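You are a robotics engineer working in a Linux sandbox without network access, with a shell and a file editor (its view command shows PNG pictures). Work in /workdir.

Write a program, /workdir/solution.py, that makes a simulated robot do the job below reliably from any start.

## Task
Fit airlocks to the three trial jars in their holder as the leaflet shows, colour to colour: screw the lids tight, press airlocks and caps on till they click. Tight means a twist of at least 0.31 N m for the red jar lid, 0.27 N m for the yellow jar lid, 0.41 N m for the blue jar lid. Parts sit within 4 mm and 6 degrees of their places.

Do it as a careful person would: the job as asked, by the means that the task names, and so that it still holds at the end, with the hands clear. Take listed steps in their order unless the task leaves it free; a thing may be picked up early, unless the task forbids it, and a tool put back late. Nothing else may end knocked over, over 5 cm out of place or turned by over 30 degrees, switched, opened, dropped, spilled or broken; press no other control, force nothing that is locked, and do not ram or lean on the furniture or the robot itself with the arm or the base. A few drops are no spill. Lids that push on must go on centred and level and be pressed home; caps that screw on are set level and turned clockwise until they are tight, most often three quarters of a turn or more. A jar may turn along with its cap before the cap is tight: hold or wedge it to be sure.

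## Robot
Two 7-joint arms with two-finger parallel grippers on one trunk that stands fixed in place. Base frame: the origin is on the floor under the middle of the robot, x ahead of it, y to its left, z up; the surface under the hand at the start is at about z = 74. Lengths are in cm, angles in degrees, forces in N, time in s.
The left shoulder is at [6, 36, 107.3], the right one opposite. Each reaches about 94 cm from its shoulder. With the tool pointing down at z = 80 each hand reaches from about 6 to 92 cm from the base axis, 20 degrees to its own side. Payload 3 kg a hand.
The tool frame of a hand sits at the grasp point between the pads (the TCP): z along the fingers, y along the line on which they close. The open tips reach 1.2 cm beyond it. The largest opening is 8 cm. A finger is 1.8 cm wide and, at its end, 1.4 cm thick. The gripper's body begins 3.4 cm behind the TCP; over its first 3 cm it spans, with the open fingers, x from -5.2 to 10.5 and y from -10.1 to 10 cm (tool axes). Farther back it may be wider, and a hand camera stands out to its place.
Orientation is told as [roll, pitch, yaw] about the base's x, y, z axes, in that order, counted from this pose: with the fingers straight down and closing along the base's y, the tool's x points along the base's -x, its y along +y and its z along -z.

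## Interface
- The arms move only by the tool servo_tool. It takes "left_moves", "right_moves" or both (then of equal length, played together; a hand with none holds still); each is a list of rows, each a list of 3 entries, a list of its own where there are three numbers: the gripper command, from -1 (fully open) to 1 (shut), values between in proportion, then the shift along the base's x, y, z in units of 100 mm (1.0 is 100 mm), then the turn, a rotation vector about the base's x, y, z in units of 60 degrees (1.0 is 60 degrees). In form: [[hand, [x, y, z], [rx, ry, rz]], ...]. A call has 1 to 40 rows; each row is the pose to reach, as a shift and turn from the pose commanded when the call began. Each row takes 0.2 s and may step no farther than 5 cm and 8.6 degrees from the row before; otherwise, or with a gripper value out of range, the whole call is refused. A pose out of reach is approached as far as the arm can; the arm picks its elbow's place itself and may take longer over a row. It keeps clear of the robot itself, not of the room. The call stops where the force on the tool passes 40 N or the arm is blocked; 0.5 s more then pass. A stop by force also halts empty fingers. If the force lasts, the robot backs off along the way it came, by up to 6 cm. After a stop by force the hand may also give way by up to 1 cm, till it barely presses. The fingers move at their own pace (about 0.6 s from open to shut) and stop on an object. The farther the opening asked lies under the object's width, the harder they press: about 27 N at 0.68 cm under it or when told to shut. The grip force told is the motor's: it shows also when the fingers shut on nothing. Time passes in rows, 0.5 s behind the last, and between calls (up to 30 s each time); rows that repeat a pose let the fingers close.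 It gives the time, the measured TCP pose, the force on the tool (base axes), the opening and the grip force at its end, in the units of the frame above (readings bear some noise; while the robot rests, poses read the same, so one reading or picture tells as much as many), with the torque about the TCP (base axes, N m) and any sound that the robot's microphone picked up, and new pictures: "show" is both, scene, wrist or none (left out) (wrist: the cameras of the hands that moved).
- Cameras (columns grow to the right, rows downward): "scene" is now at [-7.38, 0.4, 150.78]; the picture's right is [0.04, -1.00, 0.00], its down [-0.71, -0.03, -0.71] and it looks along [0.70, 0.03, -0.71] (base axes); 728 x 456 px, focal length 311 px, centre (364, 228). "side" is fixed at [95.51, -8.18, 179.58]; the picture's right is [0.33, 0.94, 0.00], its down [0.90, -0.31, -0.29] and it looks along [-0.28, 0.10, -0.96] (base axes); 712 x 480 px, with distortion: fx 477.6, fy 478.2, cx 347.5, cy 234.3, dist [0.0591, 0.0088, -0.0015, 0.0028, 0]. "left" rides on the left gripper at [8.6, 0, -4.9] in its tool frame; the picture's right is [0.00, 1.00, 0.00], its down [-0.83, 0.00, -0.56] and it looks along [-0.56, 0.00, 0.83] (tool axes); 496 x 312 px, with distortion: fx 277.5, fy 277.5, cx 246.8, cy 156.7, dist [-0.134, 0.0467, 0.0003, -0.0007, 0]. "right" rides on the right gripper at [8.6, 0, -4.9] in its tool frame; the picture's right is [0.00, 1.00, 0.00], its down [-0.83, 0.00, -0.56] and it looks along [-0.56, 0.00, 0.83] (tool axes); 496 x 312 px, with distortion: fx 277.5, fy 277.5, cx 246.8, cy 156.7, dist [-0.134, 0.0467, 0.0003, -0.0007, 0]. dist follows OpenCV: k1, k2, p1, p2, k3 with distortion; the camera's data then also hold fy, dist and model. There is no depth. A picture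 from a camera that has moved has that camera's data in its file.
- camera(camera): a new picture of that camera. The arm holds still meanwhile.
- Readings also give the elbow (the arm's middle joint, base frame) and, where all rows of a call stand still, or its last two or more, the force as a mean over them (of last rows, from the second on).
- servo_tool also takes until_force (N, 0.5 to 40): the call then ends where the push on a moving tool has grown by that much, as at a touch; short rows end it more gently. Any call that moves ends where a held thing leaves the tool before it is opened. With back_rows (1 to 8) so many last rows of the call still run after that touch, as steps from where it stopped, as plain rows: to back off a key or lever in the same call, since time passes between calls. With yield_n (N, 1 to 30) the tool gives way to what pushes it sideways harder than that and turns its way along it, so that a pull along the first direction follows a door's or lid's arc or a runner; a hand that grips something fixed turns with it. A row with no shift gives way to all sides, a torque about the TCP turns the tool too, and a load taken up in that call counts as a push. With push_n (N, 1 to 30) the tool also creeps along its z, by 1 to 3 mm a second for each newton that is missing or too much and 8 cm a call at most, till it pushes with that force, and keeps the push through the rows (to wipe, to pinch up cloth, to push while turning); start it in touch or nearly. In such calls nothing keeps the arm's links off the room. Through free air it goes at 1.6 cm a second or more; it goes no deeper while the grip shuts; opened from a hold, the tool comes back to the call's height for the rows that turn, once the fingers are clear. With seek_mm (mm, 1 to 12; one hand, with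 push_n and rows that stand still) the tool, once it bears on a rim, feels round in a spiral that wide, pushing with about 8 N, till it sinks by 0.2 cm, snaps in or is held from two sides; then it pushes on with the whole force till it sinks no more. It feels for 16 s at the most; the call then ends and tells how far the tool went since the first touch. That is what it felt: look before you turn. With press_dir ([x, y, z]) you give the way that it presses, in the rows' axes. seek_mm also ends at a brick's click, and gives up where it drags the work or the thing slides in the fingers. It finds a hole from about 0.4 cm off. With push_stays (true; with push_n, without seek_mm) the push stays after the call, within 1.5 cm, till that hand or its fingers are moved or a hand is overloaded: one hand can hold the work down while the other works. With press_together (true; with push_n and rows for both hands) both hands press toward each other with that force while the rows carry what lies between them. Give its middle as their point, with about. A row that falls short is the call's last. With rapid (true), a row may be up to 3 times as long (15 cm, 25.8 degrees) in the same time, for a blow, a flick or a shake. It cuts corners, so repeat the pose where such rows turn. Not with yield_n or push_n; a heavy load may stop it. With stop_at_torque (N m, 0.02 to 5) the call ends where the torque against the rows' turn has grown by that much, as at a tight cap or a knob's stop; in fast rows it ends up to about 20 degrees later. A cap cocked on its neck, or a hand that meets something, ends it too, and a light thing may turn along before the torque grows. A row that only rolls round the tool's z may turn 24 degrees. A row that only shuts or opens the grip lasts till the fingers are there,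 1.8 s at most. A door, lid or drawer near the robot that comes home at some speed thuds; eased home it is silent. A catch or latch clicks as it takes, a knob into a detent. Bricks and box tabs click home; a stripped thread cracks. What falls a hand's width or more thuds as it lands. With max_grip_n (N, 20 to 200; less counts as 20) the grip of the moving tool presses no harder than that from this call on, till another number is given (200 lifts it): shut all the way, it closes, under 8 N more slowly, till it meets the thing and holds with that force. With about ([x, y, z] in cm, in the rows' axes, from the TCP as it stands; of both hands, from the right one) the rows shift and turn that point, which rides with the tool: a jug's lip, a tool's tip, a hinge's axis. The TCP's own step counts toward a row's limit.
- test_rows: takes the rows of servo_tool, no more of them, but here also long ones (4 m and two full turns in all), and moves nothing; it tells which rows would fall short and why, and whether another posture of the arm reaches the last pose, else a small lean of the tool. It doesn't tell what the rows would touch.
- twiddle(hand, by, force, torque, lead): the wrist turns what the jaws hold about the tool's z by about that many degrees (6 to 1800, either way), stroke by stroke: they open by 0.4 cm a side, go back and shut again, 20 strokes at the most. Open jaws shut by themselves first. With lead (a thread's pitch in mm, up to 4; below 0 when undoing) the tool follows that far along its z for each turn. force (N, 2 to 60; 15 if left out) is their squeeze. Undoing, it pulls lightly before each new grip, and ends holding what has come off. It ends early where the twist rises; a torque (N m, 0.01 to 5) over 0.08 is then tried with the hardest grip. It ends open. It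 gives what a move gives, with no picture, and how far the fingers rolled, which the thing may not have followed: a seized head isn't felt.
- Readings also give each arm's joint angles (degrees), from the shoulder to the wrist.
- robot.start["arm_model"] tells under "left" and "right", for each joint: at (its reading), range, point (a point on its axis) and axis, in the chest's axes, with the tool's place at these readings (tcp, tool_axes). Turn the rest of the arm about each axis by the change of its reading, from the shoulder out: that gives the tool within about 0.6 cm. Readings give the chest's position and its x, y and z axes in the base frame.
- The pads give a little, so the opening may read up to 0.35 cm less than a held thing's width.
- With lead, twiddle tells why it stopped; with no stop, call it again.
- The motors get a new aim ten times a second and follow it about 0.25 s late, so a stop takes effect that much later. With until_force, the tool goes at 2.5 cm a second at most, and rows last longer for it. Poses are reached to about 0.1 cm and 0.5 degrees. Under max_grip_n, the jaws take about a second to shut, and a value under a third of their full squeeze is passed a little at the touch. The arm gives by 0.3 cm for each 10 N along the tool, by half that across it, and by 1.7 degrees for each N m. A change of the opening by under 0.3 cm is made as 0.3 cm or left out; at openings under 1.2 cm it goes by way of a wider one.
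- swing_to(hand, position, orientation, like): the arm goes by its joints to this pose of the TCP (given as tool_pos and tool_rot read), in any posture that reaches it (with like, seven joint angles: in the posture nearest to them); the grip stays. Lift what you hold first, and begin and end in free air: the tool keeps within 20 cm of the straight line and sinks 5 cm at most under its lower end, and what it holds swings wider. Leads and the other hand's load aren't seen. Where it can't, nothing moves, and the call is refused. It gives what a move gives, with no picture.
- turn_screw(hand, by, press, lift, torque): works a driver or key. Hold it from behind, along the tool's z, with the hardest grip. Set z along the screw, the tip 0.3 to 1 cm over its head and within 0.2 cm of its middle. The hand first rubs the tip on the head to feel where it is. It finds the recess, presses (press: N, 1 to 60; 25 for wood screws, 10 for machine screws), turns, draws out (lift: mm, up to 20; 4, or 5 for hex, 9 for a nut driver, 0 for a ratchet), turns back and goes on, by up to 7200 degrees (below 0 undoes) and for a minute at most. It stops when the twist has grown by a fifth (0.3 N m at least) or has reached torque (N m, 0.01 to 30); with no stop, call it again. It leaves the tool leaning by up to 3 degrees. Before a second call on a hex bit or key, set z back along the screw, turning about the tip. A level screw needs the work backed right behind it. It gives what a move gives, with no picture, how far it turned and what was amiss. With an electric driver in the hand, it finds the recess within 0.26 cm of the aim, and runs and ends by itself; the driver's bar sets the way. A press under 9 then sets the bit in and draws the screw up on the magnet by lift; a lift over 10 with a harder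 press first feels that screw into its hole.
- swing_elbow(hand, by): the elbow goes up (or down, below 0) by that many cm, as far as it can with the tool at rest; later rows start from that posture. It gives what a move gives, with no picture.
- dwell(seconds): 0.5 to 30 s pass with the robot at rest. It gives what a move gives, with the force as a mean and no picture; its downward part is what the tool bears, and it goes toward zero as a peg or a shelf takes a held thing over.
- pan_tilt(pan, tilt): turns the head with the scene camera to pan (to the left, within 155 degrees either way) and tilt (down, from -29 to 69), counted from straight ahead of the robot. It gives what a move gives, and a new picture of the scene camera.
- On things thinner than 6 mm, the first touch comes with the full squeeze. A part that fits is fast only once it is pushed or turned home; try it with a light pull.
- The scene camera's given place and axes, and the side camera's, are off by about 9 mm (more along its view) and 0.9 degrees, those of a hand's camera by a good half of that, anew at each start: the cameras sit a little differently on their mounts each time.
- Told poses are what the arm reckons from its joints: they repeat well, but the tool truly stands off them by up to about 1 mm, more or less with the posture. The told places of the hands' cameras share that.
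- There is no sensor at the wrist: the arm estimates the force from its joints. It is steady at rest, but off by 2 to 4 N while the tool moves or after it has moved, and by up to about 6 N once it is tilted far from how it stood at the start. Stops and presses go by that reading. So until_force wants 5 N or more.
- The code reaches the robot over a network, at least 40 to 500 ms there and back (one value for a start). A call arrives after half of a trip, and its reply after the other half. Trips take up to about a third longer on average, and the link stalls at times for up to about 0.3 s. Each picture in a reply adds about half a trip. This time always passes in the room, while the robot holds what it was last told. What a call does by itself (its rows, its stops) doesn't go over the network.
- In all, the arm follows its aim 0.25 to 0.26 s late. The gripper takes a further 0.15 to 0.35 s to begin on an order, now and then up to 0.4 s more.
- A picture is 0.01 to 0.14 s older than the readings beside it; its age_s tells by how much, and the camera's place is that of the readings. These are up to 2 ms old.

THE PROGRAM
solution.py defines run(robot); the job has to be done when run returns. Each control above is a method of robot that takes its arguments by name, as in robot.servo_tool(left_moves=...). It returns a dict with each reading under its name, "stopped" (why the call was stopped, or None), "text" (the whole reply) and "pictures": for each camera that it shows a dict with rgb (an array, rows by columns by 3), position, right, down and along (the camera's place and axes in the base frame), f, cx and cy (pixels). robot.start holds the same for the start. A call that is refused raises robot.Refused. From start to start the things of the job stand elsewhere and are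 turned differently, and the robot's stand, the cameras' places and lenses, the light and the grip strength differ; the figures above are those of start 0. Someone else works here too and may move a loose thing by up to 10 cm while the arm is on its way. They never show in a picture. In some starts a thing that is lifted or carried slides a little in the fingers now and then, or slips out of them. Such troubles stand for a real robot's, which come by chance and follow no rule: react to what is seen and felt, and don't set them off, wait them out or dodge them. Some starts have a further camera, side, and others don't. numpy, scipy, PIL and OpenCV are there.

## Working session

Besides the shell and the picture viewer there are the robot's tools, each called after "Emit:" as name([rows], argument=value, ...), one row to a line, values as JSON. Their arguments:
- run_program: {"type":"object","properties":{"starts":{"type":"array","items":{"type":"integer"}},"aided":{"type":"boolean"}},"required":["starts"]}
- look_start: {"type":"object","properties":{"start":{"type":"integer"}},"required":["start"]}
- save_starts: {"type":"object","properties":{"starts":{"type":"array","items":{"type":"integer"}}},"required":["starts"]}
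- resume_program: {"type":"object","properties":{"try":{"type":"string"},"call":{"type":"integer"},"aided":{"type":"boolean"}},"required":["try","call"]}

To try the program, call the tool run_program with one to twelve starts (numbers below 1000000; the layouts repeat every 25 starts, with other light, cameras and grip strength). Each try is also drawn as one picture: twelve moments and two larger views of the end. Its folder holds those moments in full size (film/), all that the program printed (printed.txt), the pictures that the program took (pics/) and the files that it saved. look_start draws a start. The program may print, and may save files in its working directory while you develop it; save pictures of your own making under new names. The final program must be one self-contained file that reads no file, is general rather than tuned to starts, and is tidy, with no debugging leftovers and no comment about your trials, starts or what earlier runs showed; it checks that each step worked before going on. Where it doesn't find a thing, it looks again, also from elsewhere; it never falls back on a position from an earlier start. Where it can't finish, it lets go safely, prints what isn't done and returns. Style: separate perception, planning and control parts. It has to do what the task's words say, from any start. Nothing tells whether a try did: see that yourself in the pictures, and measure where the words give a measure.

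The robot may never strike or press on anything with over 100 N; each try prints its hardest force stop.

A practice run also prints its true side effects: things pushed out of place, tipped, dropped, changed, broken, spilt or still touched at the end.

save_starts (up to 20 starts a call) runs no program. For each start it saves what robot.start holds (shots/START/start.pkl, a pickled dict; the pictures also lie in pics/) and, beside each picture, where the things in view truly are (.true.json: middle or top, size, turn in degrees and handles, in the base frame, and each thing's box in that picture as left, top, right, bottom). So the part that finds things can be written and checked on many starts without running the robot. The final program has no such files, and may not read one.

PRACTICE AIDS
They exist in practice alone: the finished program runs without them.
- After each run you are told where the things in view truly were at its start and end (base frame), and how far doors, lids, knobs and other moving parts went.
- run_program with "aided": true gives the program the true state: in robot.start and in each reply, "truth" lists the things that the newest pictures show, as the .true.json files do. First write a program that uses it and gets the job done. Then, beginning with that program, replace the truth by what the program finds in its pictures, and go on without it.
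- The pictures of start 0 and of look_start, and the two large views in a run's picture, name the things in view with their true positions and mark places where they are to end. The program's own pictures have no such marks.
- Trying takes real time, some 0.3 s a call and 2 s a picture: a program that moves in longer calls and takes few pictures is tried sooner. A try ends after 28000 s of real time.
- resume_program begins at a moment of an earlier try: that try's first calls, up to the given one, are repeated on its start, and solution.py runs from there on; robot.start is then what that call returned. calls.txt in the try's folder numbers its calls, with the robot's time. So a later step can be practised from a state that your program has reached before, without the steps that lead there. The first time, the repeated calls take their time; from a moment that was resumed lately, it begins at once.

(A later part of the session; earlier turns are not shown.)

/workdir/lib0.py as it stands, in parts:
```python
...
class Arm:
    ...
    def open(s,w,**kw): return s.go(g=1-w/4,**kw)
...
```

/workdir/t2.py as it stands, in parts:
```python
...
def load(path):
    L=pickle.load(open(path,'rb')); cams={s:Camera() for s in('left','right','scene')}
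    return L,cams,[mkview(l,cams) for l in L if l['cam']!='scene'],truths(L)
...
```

```bash
cd /workdir && cat runs/017_start0/printed.txt | cut -c1-420 | head -40; ls v; cat mont.py; python3 - <<'E'
import pickle
s=pickle.load(open('shots/0/start.pkl','rb'))
print({k:(v if k not in('pictures','arm_model','text') else '..') for k,v in s.items()})
print({k:{a:(b if a!='rgb' else b.shape) for a,b in p.items()} for k,p in s['pictures'].items()})
E
```

```text
[0.00094982] [64.8        24.93201996 97.31555436]
seek 124.5 [65.36 16.13 94.1 ] [-0.7 -0.3  7.6] 3.27 {'the right tool went since the first touch': '[0.1, 0.57, 0.09]'}  | airlock [65.5, 16.1, 91.5] y-90 t1
seek 144.1 [64.75 15.31 94.04] [-0.5 -0.6  7.2] 3.27 {'the right tool went since the first touch': '[0.04, 0.59, 0.09]'}  | airlock [64.8, 15.3, 91.5] y-90 t0
seek 163.8 [64.49 16.36 94.05] [-0.9  0.2  6.5] 3.27 {'the right tool went since the first touch': '[0.12, 0.6, 0.1]'}  | airlock [64.5, 16.4, 91.5] y-90 t1
[48.9 31.3 75.9]
cap 179.7 [50.46 26.71 84.61] [ 0.1  1.1 -0.1] 0.0 {}  | cap [62.2, -19.9, 75.6] y97 t0 | airlock [50.5, 33.7, 75.7] y48 t90
0.45 182.2 [50.44 26.69 84.6 ] [-1.   0.7 -0.8] 0.0 {}  | cap [62.2, -19.9, 75.6] y97 t0 | airlock [50.5, 33.7, 75.7] y48 t90
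0.3 184.6 [50.44 26.69 84.6 ] [-1.   0.6 -0.7] 0.0 {}  | cap [62.2, -19.9, 75.6] y97 t0 | airlock [50.5, 33.7, 75.7] y48 t90
0.2 186.9 [50.44 26.69 84.6 ] [-0.9  0.6 -0.8] 0.0 {}  | cap [62.2, -19.9, 75.6] y97 t0 | airlock [50.5, 33.7, 75.7] y48 t90
0.1 189.2 [50.44 26.69 84.6 ] [-0.9  0.6 -0.8] 0.0 {}  | cap [62.2, -19.9, 75.6] y97 t0 | airlock [50.5, 33.7, 75.7] y48 t90
0 191.6 [50.44 26.69 84.6 ] [-0.9  0.7 -0.8] 0.0 {}  | cap [62.2, -19.9, 75.6] y97 t0 | airlock [50.5, 33.7, 75.7] y48 t90
8 193.4 [50.41 26.75 82.81] [ 0.6  0.5 -0.1] 0.0 {}  | cap [62.2, -19.9, 75.6] y97 t0 | airlock [50.5, 33.7, 75.7] y48 t90
12 195.3 [50.41 26.77 80.31] [-0.1  1.4  1. ] 0.0 {}  | cap [62.2, -19.9, 75.6] y97 t0 | airlock [50.5, 33.7, 75.7] y48 t90
16 197.1 [50.44 26.74 77.43] [-0.4  1.3  0.3] 0.0 {}  | cap [62.2, -19.9, 75.6] y97 t0 | airlock [50.5, 33.7, 75.7] y48 t90
20 199.1 [50.43 26.7  75.2 ] [-1.5  2.   0.5] 0.0 {} stopped in row 5 (right hand): the force on the tool passed its limit at 40 N (the readings are from after the stop); the commanded pose is now the me | cap [62.2, -19.9, 75.6] y97 t0 | airlock [50.5, 33.7, 75.7] y48 t90
touch 205.4 [48.82 31.36 80.39] [-0.4  0.7 -0.3] 0.0 {}  | cap [62.2, -19.9, 75.6] y97 t0 | airlock [50.5, 33.7, 75.7] y48 t90
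press 207.6 [48.79 31.32 76.15] [ 0.2  1.5 -0.6] 0.0 {}  | cap [62.2, -19.9, 75.6] y97 t0 | airlock [50.6, 33.9, 75.6] y54 t90
wall 274.17465376853943
a.png
b.png
scene0.png
scene18.png
scene9.png
import sys, cv2, numpy as np
def mont(files, cols, out, scale=1.0, labels=None):
    ims=[cv2.imread(f) if isinstance(f,str) else f for f in files]
    ims=[i for i in ims if i is not None]
    if scale!=1: ims=[cv2.resize(i,None,fx=scale,fy=scale,interpolation=cv2.INTER_CUBIC if scale>1 else cv2.INTER_AREA) for i in ims]
    h=max(i.shape[0] for i in ims); w=max(i.shape[1] for i in ims)
    rows=(len(ims)+cols-1)//cols
    M=np.zeros((rows*h,cols*w,3),np.uint8)
    for k,i in enumerate(ims):
        r,c=divmod(k,cols); M[r*h:r*h+i.shape[0],c*w:c*w+i.shape[1]]=i
        if labels: cv2.putText(M,str(labels[k]),(c*w+4,r*h+16),0,0.55,(0,255,0),2)
    cv2.imwrite(out,M)
if __name__=='__main__':
    fs=sys.argv[4:]
    mont(fs,int(sys.argv[2]),sys.argv[1],float(sys.argv[3]),[f.split('/')[-1] for f in fs])
{'stopped': None, 'text': '..', 'time_s': 0.0, 'left_tool_pos': [58.27, 35.01, 101.86], 'left_tool_rot': [0.0, 0.0, 0.0], 'left_wrist_force': [0.0, 0.0, 0.0], 'left_moment': [0.0, 0.0, 0.0], 'left_grip_width': 7.99, 'left_grip_force': 0.1, 'left_joint angles': [1.4, -0.8, -0.3, 127.7, 0.0, 53.1, 1.1], 'left_elbow': [13.79, 35.91, 139.0], 'right_tool_pos': [54.01, -12.85, 102.41], 'right_tool_rot': [0.0, 0.0, 0.1], 'right_wrist_force': [0.0, 0.0, 0.0], 'right_moment': [0.0, 0.0, 0.0], 'right_grip_width': 7.99, 'right_grip_force': 0.1, 'right_joint angles': [21.6, 0.5, 4.1, 125.2, 0.0, 54.3, 25.7], 'right_elbow': [13.7, -32.3, 138.8], 'chest position': [-0.0, 0.01, 107.29], 'chest axes': [[1.0, 0.0004, 0.0], [-0.0004, 1.0, 0.0], [0.0, 0.0, 1.0]], 'head pan, tilt': [2.6, 45.1], 'pictures':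 '..', 'arm_model': '..'}
{'scene': {'position': array([ -7.38,   0.4 , 150.78]), 'right': array([ 0.045, -0.999,  0.   ]), 'down': array([-0.7081, -0.0319, -0.7054]), 'along': array([ 0.7047,  0.0318, -0.7088]), 'f': 310.8, 'cx': 364.0, 'cy': 228.0, 'age_s': 0.03, 'rgb': (456, 728, 3)}, 'right': {'position': array([ 45.38, -12.87, 107.23]), 'right': array([-2.e-03,  1.e+00,  6.e-04]), 'down': array([0.8271, 0.0013, 0.562 ]), 'along': array([ 0.562 ,  0.0017, -0.8271]), 'f': 277.5, 'cx': 246.8, 'cy': 156.7, 'fy': 277.5, 'dist': array([-0.134 ,  0.0467,  0.0003, -0.0007,  0.    ]), 'model': 'radial', 'age_s': 0.03, 'rgb': (312, 496, 3)}, 'left': {'position': array([ 49.63,  35.05, 106.69]), 'right': array([-1.7e-03,  1.0e+00,  2.0e-04]), 'down': array([0.827 , 0.0013, 0.5622]), 'along': array([ 0.5622,  0.0012, -0.827 ]), 'f': 277.5, 'cx': 246.8, 'cy': 156.7, 'fy': 277.5, 'dist': array([-0.134 ,  0.0467,  0.0003, -0.0007,  0.    ]), 'model': 'radial', 'age_s': 0.027, 'rgb': (312, 496, 3)}, 'side': {'position': array([ 95.51,  -8.18, 179.58]), 'right': array([0.3287, 0.9444, 0.    ]), 'down': array([ 0.903 , -0.3143, -0.2929]), 'along': array([-0.2767,  0.0963, -0.9561]), 'f': 477.6, 'cx': 347.5, 'cy': 234.3, 'fy': 478.2, 'dist': array([ 0.0591,  0.0088, -0.0015,  0.0028,  0.    ]), 'model': 'radial', 'age_s': 0.052, 'rgb': (480, 712, 3)}}
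```

View /workdir/start0/pics/000_scene.png

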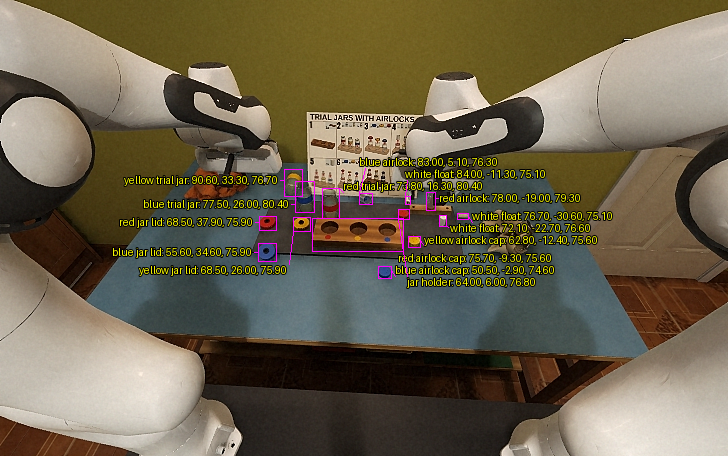

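```bash
cd /workdir && sed -n '/^def run/,$p' runs/014_start0/solution.py | cut -c1-330 | grep -v arm_model; cut -c1-200 runs/014_start0/printed.txt | tail -42; sed -n '/^def run/,$p' runs/013_start0/solution.py | cut -c1-300; sed -n 1,14p runs/013_start0/calls.txt | cut -c1-200
```

```text
def run(robot):
    t0=time.time(); o=robot.start
    L=Arm(robot,'left'); R=Arm(robot,'right'); kl=Kinematics(o,'left'); kr=Kinematics(o,'right')
    L.watch=R.watch=('red trial jar','red jar lid')
    jar=np.array(th(o,'red trial jar')[0]['centre']); lid=np.array(th(o,'red jar lid')[0]['centre']); H=np.array([64.7,15.5,0])
    R.go([48,-25,104])
    Rj=pose(-60,0)
    L.go(jar+[0,0,14],Rj); L.go(jar+[0,0,2.4]); L.go(g=1); L.go(jar+[0,0,9]); L.go(H+[0,0,89]); L.go(H+[0,0,83.3],until_force=8); L.go(g=-1); L.go(H+[0,0,94])
    Rl=pose(80,0)
    swing(L,kl,lid+[0,0,17],Rl); L.go([lid[0],lid[1],76.4]); L.go(g=1); L.go([lid[0],lid[1],91]); L.go(H+[0,0,89.5]); L.go(H+[0,0,87],until_force=6)
    turn(L,-290,20,push_n=8)
    z=L.p[2]; L.go(g=-1); L.go(H+[0,0,L.p[2]+0.3]); turn(L,290,24); L.go(H+[0,0,z]); L.go(g=1)
    turn(L,-290,20,push_n=8)
    L.go(g=-1); L.go(H+[0,0,93]); 
    swing(L,kl,H+[0,0,93],Rz(20)@pose(180,18))
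    print('wall',time.time()-t0)
    Rh=pose(0,90,True)
    R.g=-0.85; R.go(); swing(R,kr,H+[-10,0,87],Rh); R.go(H+[-6,0,84.1]); R.go(H+[-0.7,0,84.1],until_force=10,show='both'); R.go(g=1)
    L.go(H+[0,0,87.1],until_force=10); L.go(g=1,show='both'); robot.camera(camera='side')
    for i in range(9):
        turn(L,-5,2.5); print('   R',L.o['right_tool_pos'],L.o['right_wrist_force'],L.o['right_moment'])
    robot.camera(camera='side')
    print('wall',time.time()-t0)
l 26.1 [68.45 37.91 91.09] [ 0.2 -0.2 80. ] w 5.4 26.6 f [-0.2 -0.6 -0.7] m [ 0.03 -0.21  0.04]  | jar [64.7, 15.5, 81.4] y172 t0 | lid [68.5, 37.9, 90.6] y-17 t0
l 28.3 [64.7  15.41 89.46] [ 0.2  0.  79.9] w 5.4 26.5 f [-0.6 -1.1 -0.7] m [ 0.03 -0.06  0.06]  | jar [64.7, 15.5, 81.4] y172 t0 | lid [64.7, 15.4, 89.0] y-17 t0
l 30.3 [64.67 15.5  87.62] [ 0.1  0.1 80. ] w 5.4 26.8 f [-0.1 -0.7 -0.1] m [ 0.03 -0.05  0.15] {'stopped': 'stopped in row 1 (left hand): the force on the tool changed by as much as was asked; the c'
l 34.8 [64.76 15.41 87.32] [  0.    0.2 150. ] w 5.4 27.2 f [-0.3 -0.2  6. ] m [-0.03  0.03 -0.04]  | jar [64.8, 15.4, 81.4] y146 t0 | lid [64.8, 15.4, 86.9] y53 t0
l 36.9 [64.76 15.43 87.32] [  0.    0.2 150. ] w 7.99 0.1 f [-0.1 -0.2 -1.6] m [ 0.07 -0.07 -0.05]  | jar [64.8, 15.5, 81.4] y145 t0 | lid [64.8, 15.5, 86.9] y53 t0
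l 38.0 [64.63 15.57 87.2 ] [  0.    0.2 150. ] w 7.99 0.0 f [ 0.  -0.4 -2.1] m [ 0.08 -0.03 -0.03]  | jar [64.8, 15.5, 81.4] y145 t0 | lid [64.8, 15.5, 86.9] y53 t0
l 41.5 [64.63 15.54 87.24] [ 0.1 -0.1 80.4] w 7.99 0.1 f [-0.3 -0.5 -0.4] m [ 0.   -0.14  0.  ]  | jar [64.8, 15.5, 81.4] y145 t0 | lid [64.8, 15.5, 86.9] y53 t0
l 42.5 [64.68 15.59 87.31] [ 0.  0. 80.] w 7.99 0.1 f [-0.6 -0.7 -0.7] m [ 0.06 -0.17  0.05]  | jar [64.8, 15.5, 81.4] y145 t0 | lid [64.8, 15.5, 86.9] y53 t0
l 44.6 [64.68 15.57 87.31] [ 0.  0. 80.] w 5.4 27.6 f [-0.2 -0.8 -0.5] m [ 0.05 -0.12  0.06]  | jar [64.7, 15.5, 81.4] y145 t0 | lid [64.7, 15.5, 86.9] y53 t0
l 49.0 [64.76 15.39 87.02] [  0.2   0.2 150. ] w 5.4 27.0 f [ 1.6 -1.6  6.8] m [-0.13  0.16  0.1 ]  | jar [64.9, 15.4, 81.4] y107 t0 | lid [64.9, 15.4, 86.6] y123 t0
l 50.9 [64.75 15.4  87.02] [  0.3   0.2 150. ] w 7.99 0.0 f [ 0.9 -0.2 -0.6] m [0.01 0.11 0.03]  | jar [64.9, 15.4, 81.4] y107 t0 | lid [64.9, 15.4, 86.6] y123 t0
l 52.2 [64.62 15.71 92.58] [ -0.1  -0.1 150. ] w 7.99 0.0 f [-0.4 -1.2 -1.2] m [ 0.16 -0.25 -0.02]  | jar [64.9, 15.4, 81.4] y107 t0 | lid [64.9, 15.4, 86.6] y123 t0
l 54.7 [64.68 15.48 93.02] [  -0.1  -17.9 -159.9] w 7.99 0.1 f [-1.  -0.6 -1.6] m [-0.08 -0.12 -0.12]  | jar [64.9, 15.4, 81.4] y107 t0 | lid [64.9, 15.4, 86.6] y123 t0
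wall 115.28759431838989
r 56.0 [ 48.01 -24.99 104.  ] [0.  0.  0.1] w 7.4 0.0 f [ 0.   1.2 -0.6] m [ 0.   -0.15  0.01]  | jar [64.9, 15.4, 81.4] y107 t0 | lid [64.9, 15.4, 86.6] y123 t0
solution.py:148: UserWarning: Gimbal lock detected. Setting third angle to zero since it is not possible to uniquely determine all angles.
  R.g=-0.85; R.go(); swing(R,kr,H+[-10,0,87],Rh); R.go(H+[-6,0,84.1]); R.go(H+[-0.7,0,84.1],until_force=10,show='both'); R.go(g=1)
r 59.6 [54.68 15.54 87.01] [  51.5   89.7 -128.5] w 7.4 0.0 f [-1.1  4.   1.4] m [ 0.23  0.1  -0.24]  | jar [64.9, 15.4, 81.4] y107 t0 | lid [64.9, 15.4, 86.6] y123 t0
r 60.9 [58.64 15.53 84.17] [  47.9   89.8 -132.2] w 7.4 0.0 f [-2.   3.9  0.8] m [ 0.17  0.08 -0.33]  | jar [64.9, 15.4, 81.4] y107 t0 | lid [64.9, 15.4, 86.6] y123 t0
r 63.9 [63.98 15.54 84.1 ] [  38.    89.7 -142.1] w 7.4 0.1 f [-1.2  3.9  1. ] m [ 0.14  0.16 -0.29]  | jar [64.9, 15.4, 81.4] y107 t0 | lid [64.9, 15.4, 86.6] y123 t0
r 66.2 [63.97 15.52 84.13] [146.8  89.8 -33.3] w 5.48 26.7 f [-1.3  3.7  0.9] m [ 0.21  0.06 -0.2 ]  | jar [64.9, 15.5, 81.4] y107 t1 | lid [64.9, 15.6, 86.6] y123 t1
l 69.4 [64.72 15.52 87.09] [  -0.1  -17.9 -160. ] w 7.99 0.0 f [-0.4 -1.2  0. ] m [ 0.13 -0.06  0.03]  | jar [64.9, 15.5, 81.4] y107 t1 | lid [64.9, 15.6, 86.6] y123 t1
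l 71.4 [64.73 15.51 87.11] [  -0.1  -17.8 -160. ] w 5.35 27.2 f [-0.1 -1.7 -0.3] m [ 0.13 -0.01  0.04]  | jar [64.9, 15.5, 81.4] y107 t1 | lid [64.9, 15.6, 86.6] y123 t1
l 73.5 [64.73 15.49 87.1 ] [  -0.1  -17.8 -164.7] w 5.35 26.8 f [-0.2 -0.8 -0.5] m [0.06 0.03 0.18]  | jar [64.9, 15.5, 81.4] y107 t1 | lid [64.9, 15.5, 86.6] y118 t1
   R [63.97, 15.5, 84.13] [-1.5, 3.8, 0.5] [0.28, 0.0, -0.23]
l 74.8 [64.69 15.52 87.1 ] [   0.   -17.7 -169.5] w 5.35 26.7 f [ 0.7 -0.1 -1.2] m [-0.03  0.06  0.33]  | jar [64.9, 15.5, 81.4] y106 t1 | lid [64.9, 15.5, 86.6] y114 t1
   R [63.94, 15.52, 84.13] [-1.7, 2.9, 0.7] [0.38, 0.18, -0.34]
l 76.1 [64.73 15.5  87.09] [  -0.3  -17.9 -174.2] w 5.35 26.9 f [ 2.  -0.2 -1.2] m [-0.03  0.07  0.34]  | jar [64.9, 15.5, 81.4] y104 t1 | lid [64.9, 15.5, 86.6] y109 t1
   R [63.94, 15.5, 84.12] [-2.3, 3.2, 0.7] [0.28, 0.2, -0.42]
l 77.3 [64.68 15.49 87.08] [  -0.3  -17.7 -179. ] w 5.35 26.3 f [ 1.7 -0.5 -0.5] m [-0.02 -0.1   0.44]  | jar [64.9, 15.5, 81.4] y103 t0 | lid [64.9, 15.5, 86.6] y104 t0
   R [63.96, 15.5, 84.12] [-1.8, 3.0, 0.2] [0.24, 0.08, -0.49]
l 78.6 [64.7  15.48 87.09] [ -0.1 -18.  176.2] w 5.35 26.5 f [ 0.  -0.3 -0.1] m [ 0.14 -0.19  0.51]  | jar [64.9, 15.4, 81.4] y102 t1 | lid [64.9, 15.5, 86.6] y99 t1
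   R [64.0, 15.47, 84.13] [-0.6, 3.1, 0.9] [0.19, 0.22, -0.79]
l 79.8 [64.69 15.5  87.07] [ -0.3 -17.9 171.3] w 5.35 26.8 f [ 0.7 -0.1  0.6] m [-0.05 -0.06  0.5 ]  | jar [64.9, 15.4, 81.4] y102 t0 | lid [64.9, 15.5, 86.6] y94 t0
   R [63.99, 15.48, 84.12] [-0.1, 2.6, 0.0] [0.21, 0.1, -0.84]
l 81.1 [64.7  15.5  87.07] [ -0.4 -17.8 166.6] w 5.35 26.5 f [ 1.2 -0.7 -1.4] m [ 0.1  -0.1   0.87]  | jar [64.9, 15.4, 81.4] y98 t0 | lid [64.9, 15.5, 86.6] y90 t0
   R [63.95, 15.5, 84.12] [-1.7, 4.2, 0.8] [0.12, 0.16, -1.15]
l 82.3 [64.75 15.5  87.07] [ -0.4 -18.  161.6] w 5.35 27.0 f [ 1.8 -0.6  0.1] m [ 0.14 -0.16  0.74]  | jar [64.9, 15.4, 81.4] y93 t0 | lid [64.9, 15.4, 86.6] y85 t1
   R [63.89, 15.47, 84.13] [-3.6, 3.4, 1.0] [0.28, 0.15, -1.1]
l 83.6 [64.83 15.64 87.07] [ -0.2 -17.7 155.7] w 5.35 26.8 f [6.2 1.5 0.4] m [ 0.21 -0.24  0.51]  | jar [65.0, 15.5, 81.4] y87 t0 | lid [65.0, 15.5, 86.6] y79 t0
   R [63.67, 15.54, 84.13] [-8.3, 2.0, 1.8] [0.3, 0.09, -0.82]
wall 254.33459281921387
def run(robot):
    t0=time.time()
    o=robot.start; h=th(o,'jar holder')
    hx,hy=h[0]['centre'][:2] if h else np.array(th(o,'straining cloth')[0]['centre'][:2])+[-3,51]
    V=[(0,0,78.6,-60,-10,29),(0,0,78.6,0,-15,30),(15,-6,75,0,3,35),(0,0,78.6,70,10,31),(0,0,78.6,150,-25,31),(14,-30,75,170,-28,34),(18,-24,75,65,8,35),(20,-27,75,0,0,36),(-3,-28,75,0,-10,36)]
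    keep(o,'scene','start')
    R=Arm(robot,'right'); R.verbose=False; R.go([48,hy-40,104])
    for side,s in(('left',-1),('right',1)):
        k=Kinematics(robot.start,side)
        for dx,dy,z,az,tilt,d in V:
            Rr=pose(s*az,tilt); p=lookpose([hx+dx,hy+s*dy,z],d,Rr); q,st=k.solve(p,Rr)
            if not np.isfinite(st[0]): print('unreach',side,dx,dy); continue
            t=o['time_s']; w=time.time()
            try: o=robot.swing_to(hand=side,position=list(p),orientation=list(rpy(Rr)),like=list(np.degrees(q[0])))
            except robot.Refused as e: print('refused',e); continue
            w1=time.time(); o['pictures']=robot.camera(camera=side)['pictures']; keep(o,side,'survey')
            LOG[-1]['info']=(o['time_s']-t,w1-w,time.time()-w1,np.degrees(q[0]),p)
    keep(robot.camera(camera='scene'),'scene','end')
    dump(); print('wall',time.time()-t0,o['time_s'])
1 1.8 s servo_tool
2 4.8 s swing_to
3 5.2 s camera
4 7.8 s swing_to
5 8.2 s camera
6 10.0 s swing_to
7 10.3 s camera
8 13.6 s swing_to
9 13.9 s camera
10 16.2 s swing_to
11 16.6 s camera
12 19.3 s swing_to
13 19.6 s camera
14 22.8 s swing_to
```

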